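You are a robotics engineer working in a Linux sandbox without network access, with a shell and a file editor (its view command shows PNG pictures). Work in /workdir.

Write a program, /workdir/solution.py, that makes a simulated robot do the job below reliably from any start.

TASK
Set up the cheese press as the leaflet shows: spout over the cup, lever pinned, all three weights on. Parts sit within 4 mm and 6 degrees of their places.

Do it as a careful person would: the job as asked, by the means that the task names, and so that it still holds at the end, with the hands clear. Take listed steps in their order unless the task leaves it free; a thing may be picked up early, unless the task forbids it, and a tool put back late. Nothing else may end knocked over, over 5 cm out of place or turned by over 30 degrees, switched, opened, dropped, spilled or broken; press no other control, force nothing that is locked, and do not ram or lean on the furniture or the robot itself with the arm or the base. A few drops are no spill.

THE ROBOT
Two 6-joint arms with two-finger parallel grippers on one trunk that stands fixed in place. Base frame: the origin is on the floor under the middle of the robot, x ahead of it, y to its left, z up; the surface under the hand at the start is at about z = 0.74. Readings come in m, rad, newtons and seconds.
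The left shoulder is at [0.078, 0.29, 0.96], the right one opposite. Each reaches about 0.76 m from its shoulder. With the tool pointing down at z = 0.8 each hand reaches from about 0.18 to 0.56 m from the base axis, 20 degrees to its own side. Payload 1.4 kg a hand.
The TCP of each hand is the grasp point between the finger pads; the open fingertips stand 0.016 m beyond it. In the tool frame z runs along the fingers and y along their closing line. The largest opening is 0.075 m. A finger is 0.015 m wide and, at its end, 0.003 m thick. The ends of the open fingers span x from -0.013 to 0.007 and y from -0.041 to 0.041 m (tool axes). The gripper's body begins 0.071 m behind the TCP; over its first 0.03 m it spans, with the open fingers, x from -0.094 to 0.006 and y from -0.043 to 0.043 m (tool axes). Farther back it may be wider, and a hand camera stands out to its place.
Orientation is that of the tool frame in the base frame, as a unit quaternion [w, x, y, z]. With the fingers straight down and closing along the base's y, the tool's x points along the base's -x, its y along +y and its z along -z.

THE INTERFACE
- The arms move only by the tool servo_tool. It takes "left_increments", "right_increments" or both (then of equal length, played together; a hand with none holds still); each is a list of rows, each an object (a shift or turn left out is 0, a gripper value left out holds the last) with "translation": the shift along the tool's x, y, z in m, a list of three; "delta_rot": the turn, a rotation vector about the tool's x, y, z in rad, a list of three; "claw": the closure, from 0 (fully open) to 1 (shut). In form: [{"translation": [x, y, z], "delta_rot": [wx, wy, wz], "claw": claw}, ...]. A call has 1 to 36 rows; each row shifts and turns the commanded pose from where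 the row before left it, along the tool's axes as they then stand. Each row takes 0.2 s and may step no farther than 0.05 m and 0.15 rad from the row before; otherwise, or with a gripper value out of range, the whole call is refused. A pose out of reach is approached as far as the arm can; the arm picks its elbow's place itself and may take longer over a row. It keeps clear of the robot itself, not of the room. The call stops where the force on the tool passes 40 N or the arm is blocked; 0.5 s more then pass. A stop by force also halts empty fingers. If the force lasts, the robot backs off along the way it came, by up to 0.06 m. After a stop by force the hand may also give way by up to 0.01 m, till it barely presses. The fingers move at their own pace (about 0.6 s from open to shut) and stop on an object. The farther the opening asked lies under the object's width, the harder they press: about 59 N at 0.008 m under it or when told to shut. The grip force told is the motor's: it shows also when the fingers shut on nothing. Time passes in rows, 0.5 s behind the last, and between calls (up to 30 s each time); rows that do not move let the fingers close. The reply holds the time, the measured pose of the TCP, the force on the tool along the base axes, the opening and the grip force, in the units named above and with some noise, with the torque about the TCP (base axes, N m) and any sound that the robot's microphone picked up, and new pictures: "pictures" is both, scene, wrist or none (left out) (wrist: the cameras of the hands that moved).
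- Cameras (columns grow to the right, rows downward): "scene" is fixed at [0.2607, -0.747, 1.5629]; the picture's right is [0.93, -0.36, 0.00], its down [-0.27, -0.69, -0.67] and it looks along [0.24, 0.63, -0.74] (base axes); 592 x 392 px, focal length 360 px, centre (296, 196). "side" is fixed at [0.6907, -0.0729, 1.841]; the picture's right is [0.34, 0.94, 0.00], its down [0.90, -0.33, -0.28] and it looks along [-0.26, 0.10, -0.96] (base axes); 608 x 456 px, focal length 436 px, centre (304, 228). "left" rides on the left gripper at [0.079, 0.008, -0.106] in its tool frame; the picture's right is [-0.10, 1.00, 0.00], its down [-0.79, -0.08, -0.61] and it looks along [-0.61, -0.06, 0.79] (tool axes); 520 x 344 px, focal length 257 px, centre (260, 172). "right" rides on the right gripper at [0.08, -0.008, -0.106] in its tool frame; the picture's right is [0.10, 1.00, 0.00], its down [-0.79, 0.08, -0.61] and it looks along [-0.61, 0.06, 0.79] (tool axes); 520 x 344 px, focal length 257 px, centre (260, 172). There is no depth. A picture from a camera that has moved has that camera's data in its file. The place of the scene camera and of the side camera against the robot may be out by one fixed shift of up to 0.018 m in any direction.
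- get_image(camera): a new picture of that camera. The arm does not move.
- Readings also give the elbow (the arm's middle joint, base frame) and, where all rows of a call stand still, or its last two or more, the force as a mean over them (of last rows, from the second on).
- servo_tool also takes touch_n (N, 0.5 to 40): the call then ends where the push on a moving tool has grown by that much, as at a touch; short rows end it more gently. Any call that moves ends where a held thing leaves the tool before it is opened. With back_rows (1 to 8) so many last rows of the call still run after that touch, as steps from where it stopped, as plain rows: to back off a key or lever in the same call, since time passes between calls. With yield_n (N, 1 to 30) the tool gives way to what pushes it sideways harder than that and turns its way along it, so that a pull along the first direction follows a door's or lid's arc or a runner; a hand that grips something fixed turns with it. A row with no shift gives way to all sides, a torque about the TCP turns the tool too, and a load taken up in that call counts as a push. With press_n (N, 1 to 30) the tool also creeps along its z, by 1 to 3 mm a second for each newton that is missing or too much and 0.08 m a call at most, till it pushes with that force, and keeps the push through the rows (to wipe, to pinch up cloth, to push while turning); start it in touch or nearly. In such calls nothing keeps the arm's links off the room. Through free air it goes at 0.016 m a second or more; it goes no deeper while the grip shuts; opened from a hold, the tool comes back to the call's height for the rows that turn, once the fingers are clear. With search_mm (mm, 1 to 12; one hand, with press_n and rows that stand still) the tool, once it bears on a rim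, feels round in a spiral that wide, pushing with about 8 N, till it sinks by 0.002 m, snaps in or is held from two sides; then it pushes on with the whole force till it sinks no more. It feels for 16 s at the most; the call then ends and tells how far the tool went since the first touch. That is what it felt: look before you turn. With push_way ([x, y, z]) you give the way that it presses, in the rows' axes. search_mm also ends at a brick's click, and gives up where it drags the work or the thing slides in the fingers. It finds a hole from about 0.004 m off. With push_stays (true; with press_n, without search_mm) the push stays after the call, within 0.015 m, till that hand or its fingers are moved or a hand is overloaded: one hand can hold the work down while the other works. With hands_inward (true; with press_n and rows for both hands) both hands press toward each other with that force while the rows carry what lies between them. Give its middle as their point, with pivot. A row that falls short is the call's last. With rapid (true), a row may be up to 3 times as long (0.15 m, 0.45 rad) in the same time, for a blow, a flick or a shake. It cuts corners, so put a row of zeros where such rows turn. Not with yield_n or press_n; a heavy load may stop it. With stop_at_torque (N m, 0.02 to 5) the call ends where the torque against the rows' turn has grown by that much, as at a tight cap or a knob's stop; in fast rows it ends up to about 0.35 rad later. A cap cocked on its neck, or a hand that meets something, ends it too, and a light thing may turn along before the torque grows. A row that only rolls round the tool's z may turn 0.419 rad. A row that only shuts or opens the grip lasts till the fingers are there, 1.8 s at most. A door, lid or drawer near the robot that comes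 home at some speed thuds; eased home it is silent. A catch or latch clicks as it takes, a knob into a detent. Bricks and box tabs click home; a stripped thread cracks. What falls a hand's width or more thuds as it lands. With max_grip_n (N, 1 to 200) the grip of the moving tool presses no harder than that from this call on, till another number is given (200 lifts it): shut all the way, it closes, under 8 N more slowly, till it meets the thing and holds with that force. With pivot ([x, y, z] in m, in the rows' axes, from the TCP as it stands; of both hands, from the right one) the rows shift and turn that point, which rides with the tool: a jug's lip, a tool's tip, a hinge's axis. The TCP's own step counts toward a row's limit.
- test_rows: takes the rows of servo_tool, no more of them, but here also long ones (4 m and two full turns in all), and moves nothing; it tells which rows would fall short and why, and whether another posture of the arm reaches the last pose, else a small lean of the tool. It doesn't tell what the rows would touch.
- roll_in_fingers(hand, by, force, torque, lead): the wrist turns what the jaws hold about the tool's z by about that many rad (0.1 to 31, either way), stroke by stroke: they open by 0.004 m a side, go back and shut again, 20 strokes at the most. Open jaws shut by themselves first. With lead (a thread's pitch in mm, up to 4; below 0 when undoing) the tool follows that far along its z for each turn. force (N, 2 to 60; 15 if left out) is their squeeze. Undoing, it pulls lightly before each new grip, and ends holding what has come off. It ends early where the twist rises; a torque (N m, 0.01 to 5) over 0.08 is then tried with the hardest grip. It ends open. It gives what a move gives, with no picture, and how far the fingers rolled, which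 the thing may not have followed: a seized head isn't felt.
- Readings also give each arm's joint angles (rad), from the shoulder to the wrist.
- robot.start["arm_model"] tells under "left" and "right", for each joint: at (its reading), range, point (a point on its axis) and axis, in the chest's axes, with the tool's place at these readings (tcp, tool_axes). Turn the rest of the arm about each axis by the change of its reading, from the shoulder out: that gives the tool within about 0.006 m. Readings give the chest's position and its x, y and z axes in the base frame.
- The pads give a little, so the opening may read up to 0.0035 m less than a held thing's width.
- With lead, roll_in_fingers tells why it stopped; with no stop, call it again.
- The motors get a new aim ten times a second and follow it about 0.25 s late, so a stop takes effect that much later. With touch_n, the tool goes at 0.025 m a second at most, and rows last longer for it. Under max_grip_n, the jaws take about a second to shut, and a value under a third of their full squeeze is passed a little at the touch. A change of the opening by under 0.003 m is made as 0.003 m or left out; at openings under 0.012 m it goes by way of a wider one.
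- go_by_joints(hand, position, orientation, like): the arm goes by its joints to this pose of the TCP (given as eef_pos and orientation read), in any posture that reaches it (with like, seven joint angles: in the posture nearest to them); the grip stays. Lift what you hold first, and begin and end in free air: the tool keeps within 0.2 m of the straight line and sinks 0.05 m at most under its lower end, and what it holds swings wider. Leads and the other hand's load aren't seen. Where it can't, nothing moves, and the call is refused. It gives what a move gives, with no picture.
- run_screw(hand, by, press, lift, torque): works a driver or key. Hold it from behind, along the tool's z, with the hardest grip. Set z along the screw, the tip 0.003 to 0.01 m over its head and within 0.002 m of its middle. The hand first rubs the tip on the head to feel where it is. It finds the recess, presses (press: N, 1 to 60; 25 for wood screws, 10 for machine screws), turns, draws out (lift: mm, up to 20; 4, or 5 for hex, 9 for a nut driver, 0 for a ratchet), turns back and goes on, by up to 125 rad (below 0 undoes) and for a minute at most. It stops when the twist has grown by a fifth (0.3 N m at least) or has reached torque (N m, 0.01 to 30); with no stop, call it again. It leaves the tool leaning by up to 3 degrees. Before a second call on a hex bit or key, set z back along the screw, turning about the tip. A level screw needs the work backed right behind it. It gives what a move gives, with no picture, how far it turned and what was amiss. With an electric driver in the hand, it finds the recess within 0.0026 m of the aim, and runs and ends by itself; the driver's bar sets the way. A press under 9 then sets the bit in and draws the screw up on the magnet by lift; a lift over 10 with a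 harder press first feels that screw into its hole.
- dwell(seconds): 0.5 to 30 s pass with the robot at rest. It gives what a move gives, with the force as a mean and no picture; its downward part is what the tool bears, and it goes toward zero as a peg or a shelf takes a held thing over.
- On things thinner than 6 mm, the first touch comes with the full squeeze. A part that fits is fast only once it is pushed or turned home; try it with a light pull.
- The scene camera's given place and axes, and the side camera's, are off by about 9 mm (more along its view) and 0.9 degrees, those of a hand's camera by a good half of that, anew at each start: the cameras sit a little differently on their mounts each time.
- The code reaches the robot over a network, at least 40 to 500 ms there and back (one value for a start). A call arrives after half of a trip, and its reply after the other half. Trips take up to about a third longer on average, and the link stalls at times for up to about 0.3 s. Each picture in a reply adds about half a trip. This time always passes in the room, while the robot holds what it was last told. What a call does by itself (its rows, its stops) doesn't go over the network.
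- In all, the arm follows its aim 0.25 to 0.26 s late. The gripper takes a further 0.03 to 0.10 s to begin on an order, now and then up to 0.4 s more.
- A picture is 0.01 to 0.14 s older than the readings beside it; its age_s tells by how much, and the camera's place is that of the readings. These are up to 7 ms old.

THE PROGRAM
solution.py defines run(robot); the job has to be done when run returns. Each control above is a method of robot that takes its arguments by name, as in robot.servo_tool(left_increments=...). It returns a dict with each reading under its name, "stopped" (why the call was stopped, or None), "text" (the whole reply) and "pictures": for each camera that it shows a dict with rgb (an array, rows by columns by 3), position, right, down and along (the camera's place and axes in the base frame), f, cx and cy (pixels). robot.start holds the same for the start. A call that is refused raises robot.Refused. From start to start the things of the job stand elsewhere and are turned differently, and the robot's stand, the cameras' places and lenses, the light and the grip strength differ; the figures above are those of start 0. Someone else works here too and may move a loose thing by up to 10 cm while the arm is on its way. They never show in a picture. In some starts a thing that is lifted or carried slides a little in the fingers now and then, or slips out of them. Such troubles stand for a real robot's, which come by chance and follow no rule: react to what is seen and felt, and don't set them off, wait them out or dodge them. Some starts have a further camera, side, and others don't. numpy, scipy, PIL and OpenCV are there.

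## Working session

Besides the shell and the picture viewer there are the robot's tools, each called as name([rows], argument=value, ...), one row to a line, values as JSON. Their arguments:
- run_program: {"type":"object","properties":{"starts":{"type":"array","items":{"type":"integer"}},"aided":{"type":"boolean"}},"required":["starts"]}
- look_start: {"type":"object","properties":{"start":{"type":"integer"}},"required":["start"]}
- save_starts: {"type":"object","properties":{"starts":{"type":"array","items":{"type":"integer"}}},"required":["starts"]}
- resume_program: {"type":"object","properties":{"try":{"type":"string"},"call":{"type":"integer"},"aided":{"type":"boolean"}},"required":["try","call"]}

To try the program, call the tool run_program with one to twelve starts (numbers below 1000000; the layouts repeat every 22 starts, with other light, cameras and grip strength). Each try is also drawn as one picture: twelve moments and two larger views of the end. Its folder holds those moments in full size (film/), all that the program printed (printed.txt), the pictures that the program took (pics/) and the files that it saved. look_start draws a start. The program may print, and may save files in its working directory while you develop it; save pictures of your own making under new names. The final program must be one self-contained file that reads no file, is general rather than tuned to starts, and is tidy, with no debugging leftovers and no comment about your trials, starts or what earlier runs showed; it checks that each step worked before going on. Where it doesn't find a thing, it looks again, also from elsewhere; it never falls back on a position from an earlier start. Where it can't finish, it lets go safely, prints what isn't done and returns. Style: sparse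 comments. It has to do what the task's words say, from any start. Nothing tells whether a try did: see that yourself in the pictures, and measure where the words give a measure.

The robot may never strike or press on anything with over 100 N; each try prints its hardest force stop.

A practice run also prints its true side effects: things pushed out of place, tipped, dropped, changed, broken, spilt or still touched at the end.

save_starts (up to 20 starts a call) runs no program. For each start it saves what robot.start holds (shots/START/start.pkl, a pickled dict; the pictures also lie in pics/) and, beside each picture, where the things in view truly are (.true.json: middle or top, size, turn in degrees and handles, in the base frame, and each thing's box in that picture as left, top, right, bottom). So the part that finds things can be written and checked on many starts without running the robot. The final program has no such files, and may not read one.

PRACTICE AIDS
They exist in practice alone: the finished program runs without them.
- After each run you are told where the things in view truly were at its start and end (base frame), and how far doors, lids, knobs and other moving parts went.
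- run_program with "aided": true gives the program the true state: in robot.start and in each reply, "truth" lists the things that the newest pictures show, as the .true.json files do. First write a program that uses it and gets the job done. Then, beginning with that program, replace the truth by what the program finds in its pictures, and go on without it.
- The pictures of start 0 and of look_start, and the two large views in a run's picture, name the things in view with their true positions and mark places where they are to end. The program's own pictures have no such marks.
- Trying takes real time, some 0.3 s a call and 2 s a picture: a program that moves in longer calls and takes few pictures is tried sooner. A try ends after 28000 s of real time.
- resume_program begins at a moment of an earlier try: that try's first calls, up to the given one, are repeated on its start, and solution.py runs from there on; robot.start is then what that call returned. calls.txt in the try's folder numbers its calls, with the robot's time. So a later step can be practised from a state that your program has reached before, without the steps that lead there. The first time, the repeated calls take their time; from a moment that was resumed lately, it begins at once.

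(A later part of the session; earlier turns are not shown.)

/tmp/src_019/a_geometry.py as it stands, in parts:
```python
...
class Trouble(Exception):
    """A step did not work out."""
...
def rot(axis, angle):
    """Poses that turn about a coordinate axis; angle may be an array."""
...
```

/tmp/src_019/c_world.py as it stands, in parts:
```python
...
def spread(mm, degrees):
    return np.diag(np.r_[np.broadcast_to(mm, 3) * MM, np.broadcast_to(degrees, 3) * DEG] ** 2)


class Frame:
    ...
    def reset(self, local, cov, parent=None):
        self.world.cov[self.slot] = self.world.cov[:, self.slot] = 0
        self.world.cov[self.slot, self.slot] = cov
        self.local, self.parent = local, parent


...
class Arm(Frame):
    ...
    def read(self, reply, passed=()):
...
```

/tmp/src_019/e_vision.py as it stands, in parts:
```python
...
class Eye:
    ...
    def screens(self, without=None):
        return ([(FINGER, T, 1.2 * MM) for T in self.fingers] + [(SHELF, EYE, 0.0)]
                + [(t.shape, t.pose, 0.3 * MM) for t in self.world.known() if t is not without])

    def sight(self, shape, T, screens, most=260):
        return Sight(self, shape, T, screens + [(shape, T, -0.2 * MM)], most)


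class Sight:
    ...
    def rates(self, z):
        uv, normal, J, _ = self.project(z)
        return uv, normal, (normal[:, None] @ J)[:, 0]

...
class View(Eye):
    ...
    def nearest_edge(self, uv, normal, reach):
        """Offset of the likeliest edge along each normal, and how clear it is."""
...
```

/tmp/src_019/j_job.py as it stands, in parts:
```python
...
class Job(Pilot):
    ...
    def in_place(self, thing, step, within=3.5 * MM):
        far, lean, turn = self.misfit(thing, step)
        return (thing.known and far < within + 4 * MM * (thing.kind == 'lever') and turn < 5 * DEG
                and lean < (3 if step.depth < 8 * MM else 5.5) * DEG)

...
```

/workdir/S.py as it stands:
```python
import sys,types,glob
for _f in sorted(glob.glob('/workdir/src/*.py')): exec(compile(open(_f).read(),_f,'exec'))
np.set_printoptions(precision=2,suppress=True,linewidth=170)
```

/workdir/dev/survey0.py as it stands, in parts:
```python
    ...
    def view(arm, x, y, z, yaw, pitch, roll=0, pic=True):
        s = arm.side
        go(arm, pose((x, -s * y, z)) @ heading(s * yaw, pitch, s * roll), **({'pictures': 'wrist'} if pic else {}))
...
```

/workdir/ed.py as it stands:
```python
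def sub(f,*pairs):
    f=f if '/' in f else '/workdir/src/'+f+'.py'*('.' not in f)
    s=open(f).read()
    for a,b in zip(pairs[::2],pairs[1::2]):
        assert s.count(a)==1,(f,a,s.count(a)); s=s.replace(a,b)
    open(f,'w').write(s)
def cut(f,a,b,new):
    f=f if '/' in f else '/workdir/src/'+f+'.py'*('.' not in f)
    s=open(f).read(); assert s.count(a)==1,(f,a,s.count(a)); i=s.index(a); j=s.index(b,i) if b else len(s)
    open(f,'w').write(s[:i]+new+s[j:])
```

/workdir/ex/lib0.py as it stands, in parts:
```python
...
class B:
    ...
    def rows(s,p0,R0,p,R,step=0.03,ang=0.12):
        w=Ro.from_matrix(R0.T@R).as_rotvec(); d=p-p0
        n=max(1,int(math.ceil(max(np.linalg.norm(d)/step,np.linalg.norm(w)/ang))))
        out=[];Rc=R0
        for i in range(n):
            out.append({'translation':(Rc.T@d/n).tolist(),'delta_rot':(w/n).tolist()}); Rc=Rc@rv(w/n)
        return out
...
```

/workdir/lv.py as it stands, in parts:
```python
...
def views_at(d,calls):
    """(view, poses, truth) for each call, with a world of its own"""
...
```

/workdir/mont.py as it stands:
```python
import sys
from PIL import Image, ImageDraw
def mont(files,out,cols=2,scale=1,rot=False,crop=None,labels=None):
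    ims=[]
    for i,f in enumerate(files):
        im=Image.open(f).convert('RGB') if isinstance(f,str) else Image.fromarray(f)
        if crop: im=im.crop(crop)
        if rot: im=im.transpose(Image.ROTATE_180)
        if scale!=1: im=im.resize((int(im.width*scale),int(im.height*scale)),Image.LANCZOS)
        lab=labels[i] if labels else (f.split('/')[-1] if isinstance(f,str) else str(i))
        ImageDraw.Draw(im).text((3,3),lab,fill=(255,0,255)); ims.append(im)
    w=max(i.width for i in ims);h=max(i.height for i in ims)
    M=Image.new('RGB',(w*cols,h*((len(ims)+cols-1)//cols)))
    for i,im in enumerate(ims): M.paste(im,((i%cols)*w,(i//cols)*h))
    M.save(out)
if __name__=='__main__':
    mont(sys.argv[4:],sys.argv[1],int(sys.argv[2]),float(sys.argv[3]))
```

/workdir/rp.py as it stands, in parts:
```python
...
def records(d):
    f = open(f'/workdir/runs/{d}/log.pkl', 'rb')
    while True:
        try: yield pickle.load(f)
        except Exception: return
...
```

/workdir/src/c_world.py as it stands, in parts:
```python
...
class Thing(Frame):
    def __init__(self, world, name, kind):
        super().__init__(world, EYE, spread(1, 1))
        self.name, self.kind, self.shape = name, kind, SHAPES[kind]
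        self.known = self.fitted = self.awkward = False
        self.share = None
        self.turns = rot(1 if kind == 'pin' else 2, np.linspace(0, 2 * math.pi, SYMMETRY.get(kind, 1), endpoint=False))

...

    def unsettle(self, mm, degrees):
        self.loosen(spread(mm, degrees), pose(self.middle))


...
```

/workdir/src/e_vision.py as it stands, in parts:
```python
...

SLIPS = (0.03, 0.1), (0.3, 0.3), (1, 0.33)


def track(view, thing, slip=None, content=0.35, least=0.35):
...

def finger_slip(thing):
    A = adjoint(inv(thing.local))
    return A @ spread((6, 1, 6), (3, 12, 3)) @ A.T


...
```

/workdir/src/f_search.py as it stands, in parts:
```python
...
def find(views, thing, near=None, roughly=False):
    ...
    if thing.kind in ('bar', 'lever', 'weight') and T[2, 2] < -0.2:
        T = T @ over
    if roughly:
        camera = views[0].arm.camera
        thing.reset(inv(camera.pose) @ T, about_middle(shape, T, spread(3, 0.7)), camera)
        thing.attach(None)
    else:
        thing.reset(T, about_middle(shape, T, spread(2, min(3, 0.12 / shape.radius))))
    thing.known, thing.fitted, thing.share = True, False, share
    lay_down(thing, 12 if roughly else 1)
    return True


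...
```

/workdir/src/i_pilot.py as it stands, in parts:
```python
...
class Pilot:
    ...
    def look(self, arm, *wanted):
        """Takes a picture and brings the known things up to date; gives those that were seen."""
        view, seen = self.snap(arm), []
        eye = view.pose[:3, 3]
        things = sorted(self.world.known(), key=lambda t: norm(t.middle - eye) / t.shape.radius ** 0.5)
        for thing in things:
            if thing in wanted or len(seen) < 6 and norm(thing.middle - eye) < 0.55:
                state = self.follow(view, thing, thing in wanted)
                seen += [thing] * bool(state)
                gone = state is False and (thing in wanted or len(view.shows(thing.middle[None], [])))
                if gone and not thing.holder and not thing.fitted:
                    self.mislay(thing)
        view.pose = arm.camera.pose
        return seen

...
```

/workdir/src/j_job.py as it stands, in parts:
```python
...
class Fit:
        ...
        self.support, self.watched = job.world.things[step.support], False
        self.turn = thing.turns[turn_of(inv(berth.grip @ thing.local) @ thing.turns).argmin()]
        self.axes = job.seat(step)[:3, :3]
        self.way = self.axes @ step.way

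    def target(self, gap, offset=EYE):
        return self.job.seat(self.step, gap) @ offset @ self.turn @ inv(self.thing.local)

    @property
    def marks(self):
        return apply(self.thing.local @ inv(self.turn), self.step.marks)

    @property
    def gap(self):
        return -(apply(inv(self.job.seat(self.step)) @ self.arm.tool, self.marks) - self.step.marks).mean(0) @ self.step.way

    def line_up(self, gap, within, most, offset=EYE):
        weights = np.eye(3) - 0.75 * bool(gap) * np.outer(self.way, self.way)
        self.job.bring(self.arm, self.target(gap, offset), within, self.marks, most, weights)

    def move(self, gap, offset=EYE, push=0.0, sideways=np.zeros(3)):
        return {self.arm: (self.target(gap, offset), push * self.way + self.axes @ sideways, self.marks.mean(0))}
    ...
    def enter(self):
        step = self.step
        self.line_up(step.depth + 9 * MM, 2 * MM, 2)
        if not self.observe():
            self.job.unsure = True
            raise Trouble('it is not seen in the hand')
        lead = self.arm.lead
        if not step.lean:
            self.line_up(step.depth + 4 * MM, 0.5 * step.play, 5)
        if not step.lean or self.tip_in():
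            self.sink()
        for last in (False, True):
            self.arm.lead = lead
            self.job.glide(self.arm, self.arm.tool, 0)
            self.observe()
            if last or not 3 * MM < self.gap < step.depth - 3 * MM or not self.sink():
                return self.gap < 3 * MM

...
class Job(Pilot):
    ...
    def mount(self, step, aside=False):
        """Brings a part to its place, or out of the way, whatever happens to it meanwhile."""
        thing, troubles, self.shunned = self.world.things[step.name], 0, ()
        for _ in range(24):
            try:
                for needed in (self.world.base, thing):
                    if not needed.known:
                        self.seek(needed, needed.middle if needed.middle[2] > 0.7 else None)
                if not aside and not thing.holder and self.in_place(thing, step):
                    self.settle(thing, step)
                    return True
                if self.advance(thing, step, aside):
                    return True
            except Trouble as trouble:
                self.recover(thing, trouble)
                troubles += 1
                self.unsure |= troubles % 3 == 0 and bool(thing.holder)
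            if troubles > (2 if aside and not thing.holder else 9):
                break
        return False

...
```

```bash
cd /workdir; export OMP_NUM_THREADS=1 OPENBLAS_NUM_THREADS=1; head -12 runs/019_start170/log.txt | cut -c1-170; python - <<'E'
import rp
for r in rp.records('019_start170'):
    if r[0]>7: break
    if r[1]=='servo_tool': print(r[0],r[3]['clock'],r[3]['right_eef_pos'],r[3]['right_contact_force'],r[3]['left_eef_pos'],[t['centre'] for t in r[3]['truth'] if 'base' in t['name']])
E
awk '$1>=42' runs/019_start145/log.txt | grep -v "glide\|find .*True.*tilt 0" | cut -c1-200 | head -70
```

```text
   1    4.8     travel right (0.401 -0.082 1.032) pitch 16 
   2    4.8   find base True [605.    6.8 844. ] tilt 0 (-7.0 5.8 0.0) 1.15/0.72 
   3   10.5     travel right (0.573 -0.049 1.021) pitch 39 
   5   18.8     travel right (0.553 -0.100 1.038) pitch 28 
   6   18.8   find base True [637.5 -59.9 844. ] tilt 0 (-0.5 -2.9 0.0) 1.12/0.74 
   7   23.2     travel right (0.492 -0.150 1.015) pitch 45 
   9   26.6     travel right (0.535 -0.134 1.017) pitch 49 
  10   26.6   calibrated right dq [ 0.  -0.   0.   1.  -0.2  3.2] t [ 2.9 -5.9 -0.8] base (-0.9 -3.0 0.0) [3.0s]
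  11   31.9     travel right (0.220 -0.258 0.986) pitch 13 
  12   31.9     look r  
  13   35.0     travel right (0.396 -0.289 0.983) pitch 7 
  14   35.0     look r bas:66(-1.3 -2.3 0.0) 
1 4.8 [0.4011, -0.081, 1.0296] [0.7, 0.3, 0.5] [0.273, 0.446, 1.018] [[0.612, 0.001, 0.844]]
3 10.5 [0.5763, -0.0451, 1.021] [1.8, 0.6, 1.6] [0.273, 0.446, 1.0181] [[0.612, 0.001, 0.844]]
5 18.8 [0.555, -0.0917, 1.0411] [0.8, 1.7, 0.5] [0.273, 0.446, 1.0181] [[0.638, -0.057, 0.844]]
7 23.2 [0.4928, -0.1427, 1.0183] [0.8, 0.3, -0.1] [0.2731, 0.446, 1.0181] [[0.638, -0.057, 0.844]]
  42  106.4     look l bas:82(0.3 1.6 0.1) 
  43  110.2     travel left (0.294 0.438 1.032) pitch 11 
  43  110.2 STEP plunger(aside)
  43  110.2   plan None 
  43  110.2   plan None 
  43  110.2   plan lever: handover cost 8.6 right (0.578 -0.452 0.764) pitch 14 
  43  110.2   TAKE lever right
  44  144.6     travel right (0.575 -0.454 0.816) pitch 14 
  45  144.6     look r bar:95(0.1 7.1 0.0) lev:96(-0.5 7.1 0.0) rac:79 pos:77(0.3 7.0 -0.0) wei:92(-0.9 5.7 -0.5) 
  47  146.7     look r bar:95(0.1 6.9 0.1) lev:95(-0.5 6.6 -0.0) rac:77 pos:82(0.5 6.5 -0.1) wei:90(-0.9 5.6 -0.4) 
  49  149.7     grip right 0.0 -> 13.3 mm 60 N 
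  51  151.8     look r bas?0(-1.0 7.6 0.3) bar:94(0.1 6.9 0.2) lev:89(-3.8 7.9 14.1) rac:80 pos:76(0.6 6.2 -0.2) wei:92(-1.1 5.4 -0.4) 
  51  151.8   plan lever: handover cost 5.5 right (0.576 -0.456 0.806) pitch 14 
  51  151.8   HAND_OVER lever right
  52  158.3     travel right (0.471 -0.340 0.883) pitch 59 
  53  158.3     look r bas?0(-0.6 6.9 0.3) bar:87(0.4 6.8 0.0) lev:76(-11.7 6.4 6.7) rac:77 pos:83(0.8 6.2 -0.2) wei:89(-0.5 6.0 -0.5) wei:94(-0.7 5.6 -0.3) 
  53  158.3   TAKE lever left
  54  166.9     travel left (0.452 -0.080 0.895) pitch 87 
  55  166.9     look l bas:78(-0.4 7.1 0.4) lea:99 lev:78(-0.4 5.7 0.8) rac:36 pos:74(0.4 5.8 -0.1) spi:58(0.6 5.9 -0.0) 
  55  166.9   TROUBLE lever: it has moved
  55  166.9 STEP lever(aside)
  55  166.9   plan lever: relay cost 2.8 right (0.470 -0.341 0.883) pitch 59 
  56  175.2     travel left (0.292 0.445 1.031) pitch 10 
  56  175.2   PUT_DOWN lever right
  58  185.0     travel right (0.476 -0.190 0.804) pitch 2 
  59  185.0     look r bas:86(0.1 6.3 0.2) lea:85 bar:94(-0.1 6.5 -0.0) fol:72(-0.8 6.6 -0.3) lev:87(-0.3 6.5 2.4) rac:99 
  65  193.6     grip right 27.7 -> 27.7 mm 0 N 
  67  195.5     look r bas:88(-0.0 6.2 0.1) lea:85 bar:94(-0.2 6.6 -0.1) fol:75(-0.8 6.4 -0.2) lev:97(-0.8 5.9 0.0) rac:78 
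  67  195.5 DONE lever
  67  195.5   plan None 
  67  195.5   plan None 
  67  195.5   plan lever: handover cost 5.7 right (0.459 -0.282 0.761) pitch 15 
  67  195.5   TAKE lever right
  68  203.6     travel right (0.458 -0.281 0.815) pitch 15 
  69  203.6     look r bas:80(-0.0 6.3 0.1) bar:88(-0.2 6.6 -0.1) fol:78(-0.7 6.5 -0.1) lev:98(-0.7 5.9 0.0) rac:71 wei:99(-0.9 5.8 -0.5) 
  71  205.5     look r bas:75(-0.1 6.3 0.1) bar:90(-0.2 6.5 -0.1) fol:74(-0.7 6.4 -0.0) lev:96(-0.7 5.9 0.0) rac:63 wei:98(-0.9 5.8 -0.5) 
  73  208.5     grip right 0.0 -> 13.5 mm 60 N 
  75  210.6     look r bas:77(-0.0 6.4 0.0) bar:94(-0.1 6.5 -0.1) fol:80(-0.7 6.4 0.0) lev:92(-0.9 7.1 0.1) rac:63 wei:99(-0.9 5.8 -0.5) 
  75  210.6   plan lever: handover cost 5.1 right (0.458 -0.282 0.804) pitch 15 
  75  210.6   HAND_OVER lever right
  76  219.0     travel right (0.462 -0.134 0.882) pitch 6 
  77  219.0     look r bas:89(0.6 5.8 0.0) bar:89(-0.0 6.2 -0.1) fol:62(-0.3 6.3 0.0) lev:85(0.4 6.3 1.1) wei:94(-0.9 5.6 -0.5) plu:81(-0.4 5.1 -0.0) 
  77  219.0   TAKE lever left
  78  226.5     travel left (0.374 -0.008 0.905) pitch 77 
  79  226.5     look l bar:91(-0.1 6.3 -0.1) fol:81(-0.5 6.3 0.0) lev:76(-0.2 6.8 0.5) wei:95(-1.0 5.7 -0.4) pin:75(0.4 5.9 0.0) 
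  81  228.5     look l bar:88(-0.1 6.3 -0.1) fol:77(-0.5 6.3 0.0) lev:78(0.0 5.6 0.3) wei:94(-1.0 5.6 -0.4) pin:89(0.6 5.9 -0.1) 
  83  231.6     grip left 0.0 -> 19.2 mm 60 N 
  84  232.9     grip right 37.5 -> 37.4 mm 0 N 
  85  234.0     grip right 37.5 -> 37.4 mm 0 N 
  86  236.1   plan lever: fit cost 0.2 left (0.388 -0.061 0.894) pitch 77 
  87  240.8     travel right (0.288 -0.436 1.032) pitch 13 
  88  248.0     travel left (0.624 0.040 0.967) pitch 51 
  89  248.0     look l bas:87(0.4 6.0 0.1) lea:94 bar:75(-0.1 6.3 -0.1) fol:81(-0.5 6.4 -0.0) lev:70(2.7 4.8 -2.2) rac:70 plu?0(-0.6 5.4 -0.0) 
  95  261.9   SEEK plunger
  96  266.2     travel right (0.538 -0.183 1.007) pitch 23 
  97  266.2     look r bas:96(0.1 6.1 0.1) lea:87 bar:93(-0.1 6.4 -0.1) lev:58(3.1 6.6 -1.3) rac:86 pos:78(0.4 5.8 -0.1) 
  97  266.2   find plunger False [ 744.9 -160.2  780. ] tilt 0  0.78/0.50 0.70/0.41 0.68/0.51 [2.6s]
  98  273.4     travel right (0.509 -0.284 1.006) pitch 22 
  99  273.4     look r bas:85(0.0 6.1 0.1) bar:93(-0.1 6.4 -0.1) fol:70(-0.6 6.4 -0.0) lev:87(2.9 7.3 -1.4) rac:83 pos:79(0.5 5.6 -0.0) 
  99  273.4   find plunger True [ 775.4 -143.9  756.2] tilt 81 (0.4 6.1 0.2) 1.13/0.78 0.62/0.33 
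  99  273.4 STEP lever(aside)
  99  273.4   plan None 
  99  273.4   plan lever: relay cost 0.0 left (0.605 -0.076 0.996) pitch 51 
 100  278.1     travel right (0.289 -0.436 1.032) pitch 13 
 100  278.1   PUT_DOWN lever left
 101  284.9     travel left (0.496 0.162 1.046) pitch 30 
 102  284.9     look l bas:88(0.0 5.9 0.1) mol:79(1.0 4.9 -0.5) fol:85(-0.6 6.2 -0.0) lev:79(-0.1 6.5 -3.0) 
 107  291.9     grip left 51.2 -> 51.1 mm 0 N 
 109  293.9     look l bas:90(-0.2 5.9 0.0) mol:81(1.5 5.7 -0.5) fol:82(-0.7 6.1 -0.1) lev:87(-0.9 5.9 0.0) 
 109  293.9 DONE lever
```

```bash
cd /workdir; awk '$1>=88 && $1<=95' runs/019_start145/log.txt | grep glide | cut -c1-200; awk '$1>=109' runs/019_start145/log.txt | grep -v "glide\|look \|grip \|travel" | cut -c1-130 | uniq -f2 | head -40; python lv.py 019_start145 89,97,99 s=1.3 c=3
```

```text
  90  249.9       glide l off [  1.9  -0.6   3.5   1.1 -10.9   0.4] lead [-0.1 -0.2  1.3] F [ 0.   0.5 -0.3] 
  91  251.0       glide l off [ 0.6 -1.6  2.7 -3.1 -4.  -5.1] lead [-0.4  0.9 -0.7] F [ 0.6  0.6 -0.4] 
  92  252.1       glide l off [-0.7  0.1 -3.2  1.3  2.   0.3] lead [-0.6 -0.4  1.4] F [-0.9  0.6 -1. ] 
  93  253.2       glide l off [-0.6  0.2 -1.2  2.3  4.   0.5] lead [-0.3 -0.9  2. ] F [-1.3  0.7 -1. ] 
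  94  259.9       glide l off [ 2.6  2.8  0.8  8.5 -4.   3.6] lead [-0.3 -0.9  2. ] F [-2.6  1.2 -1.8] 
  95  261.9       glide l off [-1.  -2.6  4.2 -4.4 -2.6 -9.4] lead [-0.3 -0.9  2. ] F [ 6.2 -5.3  1.1] 
 109  293.9 DONE lever
 109  293.9   plan None 
 109  293.9   SEEK plunger
 112  304.0   find plunger True [ 774.6 -144.3  756.2] tilt 81 (-0.4 5.7 0.2) 1.13/0.76 0.70/0.66 
 112  304.0   plan None 
 112  304.0   SEEK plunger
 114  312.3   find plunger True [ 775.1 -144.2  756.2] tilt 81 (0.1 5.8 0.2) 1.13/0.79 0.57/0.27 
 114  312.3   plan None 
 114  312.3 FAILED plunger
 114  312.3 STEP spindle(aside)
 114  312.3   plan spindle: relay cost 4.1 right (0.748 -0.218 0.784) pitch 60 
 114  312.3   TAKE spindle right
 124  339.3   plan spindle: relay cost 2.4 right (0.745 -0.218 0.818) pitch 59 
 124  339.3   PUT_DOWN spindle right
 133  359.9 DONE spindle
 133  359.9 STEP cup
 133  359.9   plan cup: fit cost 1.5 left (0.569 0.211 0.767) pitch 45 
 134  369.9   TAKE cup left
 146  387.4   plan cup: fit cost 0.9 left (0.568 0.211 0.808) pitch 45 
 146  387.4   FIT cup left
 146  387.4   TROUBLE cup: no free way
 146  387.4   plan cup: fit cost 0.9 left (0.568 0.211 0.808) pitch 45 
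 146  387.4   FIT cup left
 146  387.4   TROUBLE cup: no free way
 146  387.4   plan cup: fit cost 0.9 left (0.568 0.211 0.808) pitch 45 
 146  387.4   FIT cup left
 146  387.4   TROUBLE cup: no free way
 146  387.4   plan cup: relay cost 2.1 left (0.568 0.211 0.808) pitch 45 
 146  387.4   PUT_DOWN cup left
 154  406.1   plan cup: fit cost 0.8 left (0.462 0.237 0.767) pitch 45 
 154  406.1   TAKE cup left
 163  418.1   plan cup: fit cost 1.1 left (0.461 0.237 0.809) pitch 45 
 163  418.1   FIT cup left
 163  418.1   TROUBLE cup: no free way
 163  418.1   plan cup: fit cost 1.1 left (0.461 0.237 0.809) pitch 45 
 163  418.1   FIT cup left
 163  418.1   TROUBLE cup: no free way
 163  418.1   plan cup: fit cost 1.1 left (0.461 0.237 0.809) pitch 45 
 163  418.1   FIT cup left
 163  418.1   TROUBLE cup: no free way
```

View /workdir/v/lv.png

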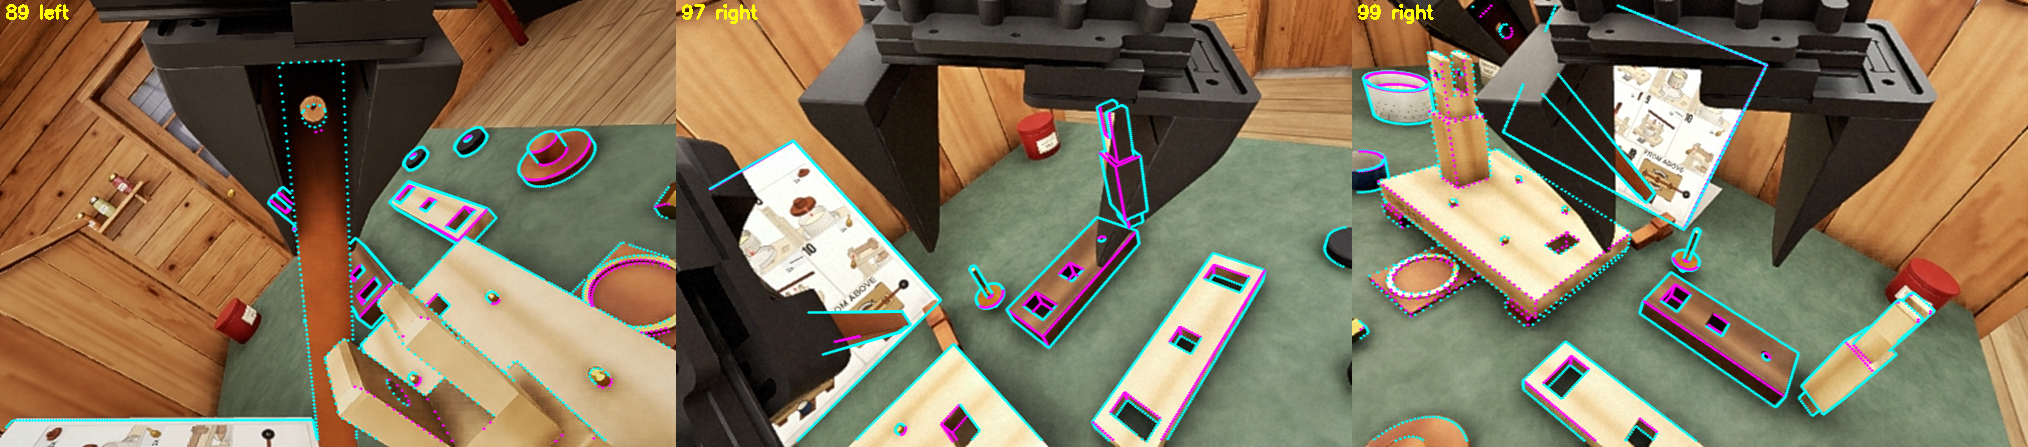

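```bash
cd /workdir; export OMP_NUM_THREADS=1 OPENBLAS_NUM_THREADS=1; cat > t_x.py <<'E'
from lv import *
import sys
def holes(view, thing):
    votes=[]
    for T in (thing.pose, thing.pose @ rot(2, math.pi)):
        s = view.sight(thing.shape, T, view.screens(thing), 3000)
        hole = (np.abs(np.abs(s.rows[:, 0, 0]) - 0.1455) < 0.006) & (np.abs(s.rows[:, 1, 0]) < 0.999)
        if hole.any():
            uv, normal, _ = s.rates(np.zeros(6))
            offset, clear = view.nearest_edge(uv[hole], normal[hole], 2)
            votes.append(((s.weight[hole] * clear * np.exp(-(offset/1.2) ** 2)).sum(), s.weight[hole].sum()))
        else: votes.append((0,0))
    return votes
for d in sys.argv[1:]:
    L=open(f'runs/{d}/log.txt').read().split('\n')
    end=next(int(l.split()[0]) for l in L if 'STEP pin' in l and 'aside' not in l)
    calls=[int(l.split()[0]) for l in L if ' look ' in l and 'lev:' in l and int(l.split()[0])<=end][-22:]
    o=[]
    for v,w,tr in views_at(d,calls):
        (a,b),(c,e)=holes(v,w.things['lever']); o.append('%d:%.0f/%.0f,%.0f/%.0f'%(v.call,a,b,c,e))
    print(d,' '.join(o))
E
python t_x.py 019_start137 019_start143 019_start170 018_start138 019_start163
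```

```text
019_start137 102:13/20,3/25 104:11/17,3/25 115:10/15,3/25 119:15/20,4/25 121:19/30,2/28 123:18/31,2/29 127:16/21,2/19 179:0/0,0/0 181:0/0,0/0 185:0/0,0/0 245:24/32,13/14 247:32/37,14/16 255:10/10,16/18 257:10/10,15/18 261:0/0,1/6 264:0/0,1/7 267:0/0,2/7 268:4/54,52/62 278:0/0,9/11 279:0/0,26/37 283:9/9,5/16 284:10/15,22/60
019_start143 128:0/0,3/12 133:6/17,1/31 137:19/30,3/28 139:8/29,1/15 143:18/21,3/18 198:31/33,3/30 200:32/34,1/33 205:30/33,0/29 212:16/33,4/26 247:12/17,0/19 249:35/74,6/66 255:12/17,0/19 277:35/51,15/15 279:32/59,18/19 286:42/63,0/0 288:49/63,0/0 292:47/63,0/0 293:25/41,0/42 303:34/58,0/0 304:0/0,6/24 308:25/47,0/0 309:0/0,2/39
019_start170 307:5/8,1/5 310:0/0,0/0 312:0/0,0/0 316:0/0,0/0 318:25/33,0/29 396:0/0,0/0 467:15/16,9/9 469:14/17,9/10 473:0/0,0/0 475:0/0,0/0 477:24/29,9/13 479:25/32,14/15 487:30/36,0/0 489:15/30,3/23 492:17/29,3/3 500:7/38,0/35 503:4/38,0/35 504:22/40,1/34 513:2/33,0/35 514:0/0,1/8 518:32/39,6/28 519:0/0,4/26
018_start138 85:17/18,3/15 143:27/34,2/33 206:16/21,2/18 208:6/7,2/22 213:0/0,0/0 234:4/18,0/23 251:3/19,1/23 256:4/19,0/23 262:14/26,0/0 287:10/10,0/20 289:11/11,0/21 296:0/0,0/0 298:0/0,0/0 300:1/1,0/29 303:13/15,0/32 314:0/0,0/34 317:0/0,0/34 318:11/11,0/23 330:0/0,0/33 331:0/0,3/23 335:10/13,0/29 336:0/0,3/24
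019_start163 190:9/18,3/22 193:0/0,2/14 195:0/2,1/14 202:6/7,0/0 229:13/16,0/15 231:6/10,0/15 236:11/17,1/16 260:11/11,1/23 262:12/13,0/24 269:0/0,0/0 271:0/0,0/0 277:11/11,0/23 280:10/12,0/65 283:7/9,1/57 289:7/8,11/53 291:6/8,2/53 294:6/8,2/53 295:52/56,3/63 305:4/8,0/53 306:28/31,0/32 310:1/12,6/71 311:29/31,3/49
```

```bash
cd /workdir; export OMP_NUM_THREADS=1 OPENBLAS_NUM_THREADS=1; python - <<'E'
from ed import *
sub('e_vision', '''def finger_slip(thing):''', '''def holes_agree(view, lever):
    """How much better the lever's holes fit a picture as it is thought to lie than end for end."""
    votes = []
    for T in (lever.pose, lever.pose @ END_FOR_END):
        sight = view.sight(lever.shape, T, view.screens(lever), 3000)
        if not len(sight.rows):
            return 0.0
        hole = (np.abs(np.abs(sight.rows[:, 0, 0]) - 0.1455) < 0.006) & (np.abs(sight.rows[:, 1, 0]) < 0.999)
        offset, clear = view.nearest_edge(*sight.rates(np.zeros(6))[:2], 2)
        votes.append((hole * sight.weight) @ (clear * np.exp(-offset ** 2 / 1.5) - 0.35))
    return votes[0] - votes[1]


def finger_slip(thing):''', '''SLIPS = (0.03, 0.1), (0.3, 0.3), (1, 0.33)
''', '''SLIPS = (0.03, 0.1), (0.3, 0.3), (1, 0.33)
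END_FOR_END = rot(2, math.pi)
''')
sub('c_world', '''        self.share = None
''', '''        self.share, self.votes = None, 0.0
''', '''    def unsettle(self, mm, degrees):''', '''    @property
    def reversed(self):
        """Whether the pictures speak for its lying end for end."""
        return self.votes < -8

    def unsettle(self, mm, degrees):''')
sub('f_search', "thing.known, thing.fitted, thing.share = True, False, share", "thing.known, thing.fitted, thing.share, thing.votes = True, False, share, 0.0")
sub('i_pilot', '''                seen += [thing] * bool(state)
''', '''                seen += [thing] * bool(state)
                if state and thing.kind == 'lever':
                    thing.votes = min(thing.votes + holes_agree(view, thing), 40)
''')
sub('j_job', '''            raise Trouble('it is not seen in the hand')
''', '''            raise Trouble('it is not seen in the hand')
        if self.thing.reversed:
            raise Trouble('it is the wrong way round')
''', '''                if not aside and not thing.holder and self.in_place(thing, step):
''', '''                if thing.reversed:
                    thing.reset(thing.local @ END_FOR_END, spread(1, 0.5), thing.parent)
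                    thing.votes = 8.0
                if not aside and not thing.holder and self.in_place(thing, step):
''')
E
echo "Thing.votes = 0" >> dev/hooks.py; echo "Thing.votes = 0" >> lv.py
awk '$1>=226 && $1<=264' runs/019_start147/log.txt | grep -v "glide" | cut -c1-170 | head -40
```

```text
 226  408.6     look r bas:74(0.4 1.9 -0.0) lea:97 mol:64(-0.2 1.9 0.4) pan:77(1.1 1.5 -0.1) pos:70(0.6 2.0 -0.6) wei:98(-0.9 1.7 -0.5) 
 226  408.6   misfit post 0.8 mm 0.5 1.1 deg 
 226  408.6   misfit post 0.8 mm 0.5 1.1 deg 
 226  408.6   misfit post 0.8 mm 0.5 1.1 deg 
 226  408.6 DONE post
 226  408.6 STEP bar
 226  408.6   plan bar: handover cost 7.1 left (0.449 -0.188 0.759) pitch 45 
 227  415.1     travel right (0.290 -0.440 1.032) pitch 11 
 227  415.1   TAKE bar left
 227  415.1   TROUBLE bar: no free way
 227  415.1   plan bar: handover cost 8.6 left (0.449 -0.188 0.759) pitch 45 
 227  415.1   TAKE bar left
 227  415.1   TROUBLE bar: no free way
 227  415.1   plan bar: handover cost 10.1 left (0.449 -0.188 0.759) pitch 45 
 227  415.1   plan bar: handover cost 6.2 right (0.438 -0.271 0.760) pitch 0 [2.1s]
 228  425.6     travel left (0.292 0.433 1.028) pitch 9 
 228  425.6   TAKE bar right
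 229  430.6     travel right (0.438 -0.272 0.814) pitch 0 
 230  430.6     look r bar:94 lev:95 rac:76 wei:98(-1.0 1.8 -0.5) wei:97 wei:85(-1.3 1.2 -0.4) 
 232  432.4     look r bar:94 lev:96 rac:71 wei:86 wei:88(-1.2 1.2 -0.4) 
 234  435.6     grip right 0.0 -> 51.4 mm 58 N 
 236  437.7     look r bas?0(0.4 1.9 -0.0) bar:91(-0.7 1.4 0.2) lev:98 rac:76 wei:85 wei:85(-1.3 1.3 -0.4) 
 236  437.7   plan bar: relay cost 2.1 right (0.439 -0.271 0.806) pitch 0 
 236  437.7   plan bar: relay cost 2.1 right (0.439 -0.271 0.806) pitch 0 
 236  437.7   PUT_DOWN bar right
 238  447.9     travel right (0.415 -0.425 0.796) pitch 0 
 239  447.9     look r bas?0(0.4 1.9 -0.0) bar:89(0.1 -0.1 1.6) spi:69 
 244  454.6     grip right 75.0 -> 75.0 mm 0 N 
 246  456.4     look r bar:94 spi:71 
 246  456.4   plan None 
 246  456.4   plan bar: handover cost 6.2 right (0.417 -0.426 0.761) pitch 0 [1.8s]
 246  456.4   TAKE bar right
 247  459.8     travel right (0.418 -0.427 0.816) pitch 0 
 248  459.8     look r bar:95 spi:70 
 250  461.3     look r bar:93 spi:73 
 252  463.8     grip right 0.0 -> 51.4 mm 58 N 
 254  465.8     look r bas?0(0.4 1.9 -0.0) bar:86(0.1 0.3 1.2) spi:73 
 254  465.8   plan bar: relay cost 2.1 right (0.417 -0.426 0.805) pitch 1 
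 254  465.8   plan bar: relay cost 2.1 right (0.417 -0.426 0.805) pitch 1 
 254  465.8   PUT_DOWN bar right
```

```bash
cd /workdir && ls && wc -l src/*.py
```

```text
S.py
build.py
dev
dv.py
ed.py
ev
ev.sh
ev_pic.py
ev_rec.py
ev_run.py
ev_show.py
ev_slip.py
ex
lf.sh
lg.sh
lv.py
mont.py
pics
pl.py
rl.py
rp.py
runs
shots
solution.py
src
start0
t_all.py
t_cam.py
t_crop.py
t_dbg.py
t_drop.py
t_err.py
t_err2.py
t_find.py
t_fing.py
t_fric.py
t_lab.py
t_low.py
t_mock.py
t_moves.py
t_pin.py
t_plan.py
t_rough.py
t_smoke.py
t_stiff.py
t_stiff2.py
t_survey.py
t_sv2.py
t_track.py
t_x.py
tl.py
v
   173 src/a_geometry.py
   249 src/b_shapes.py
   252 src/c_world.py
    41 src/d_body.py
   341 src/e_vision.py
   260 src/f_search.py
   177 src/g_room.py
   269 src/h_plan.py
   277 src/i_pilot.py
   571 src/j_job.py
  2610 total
```

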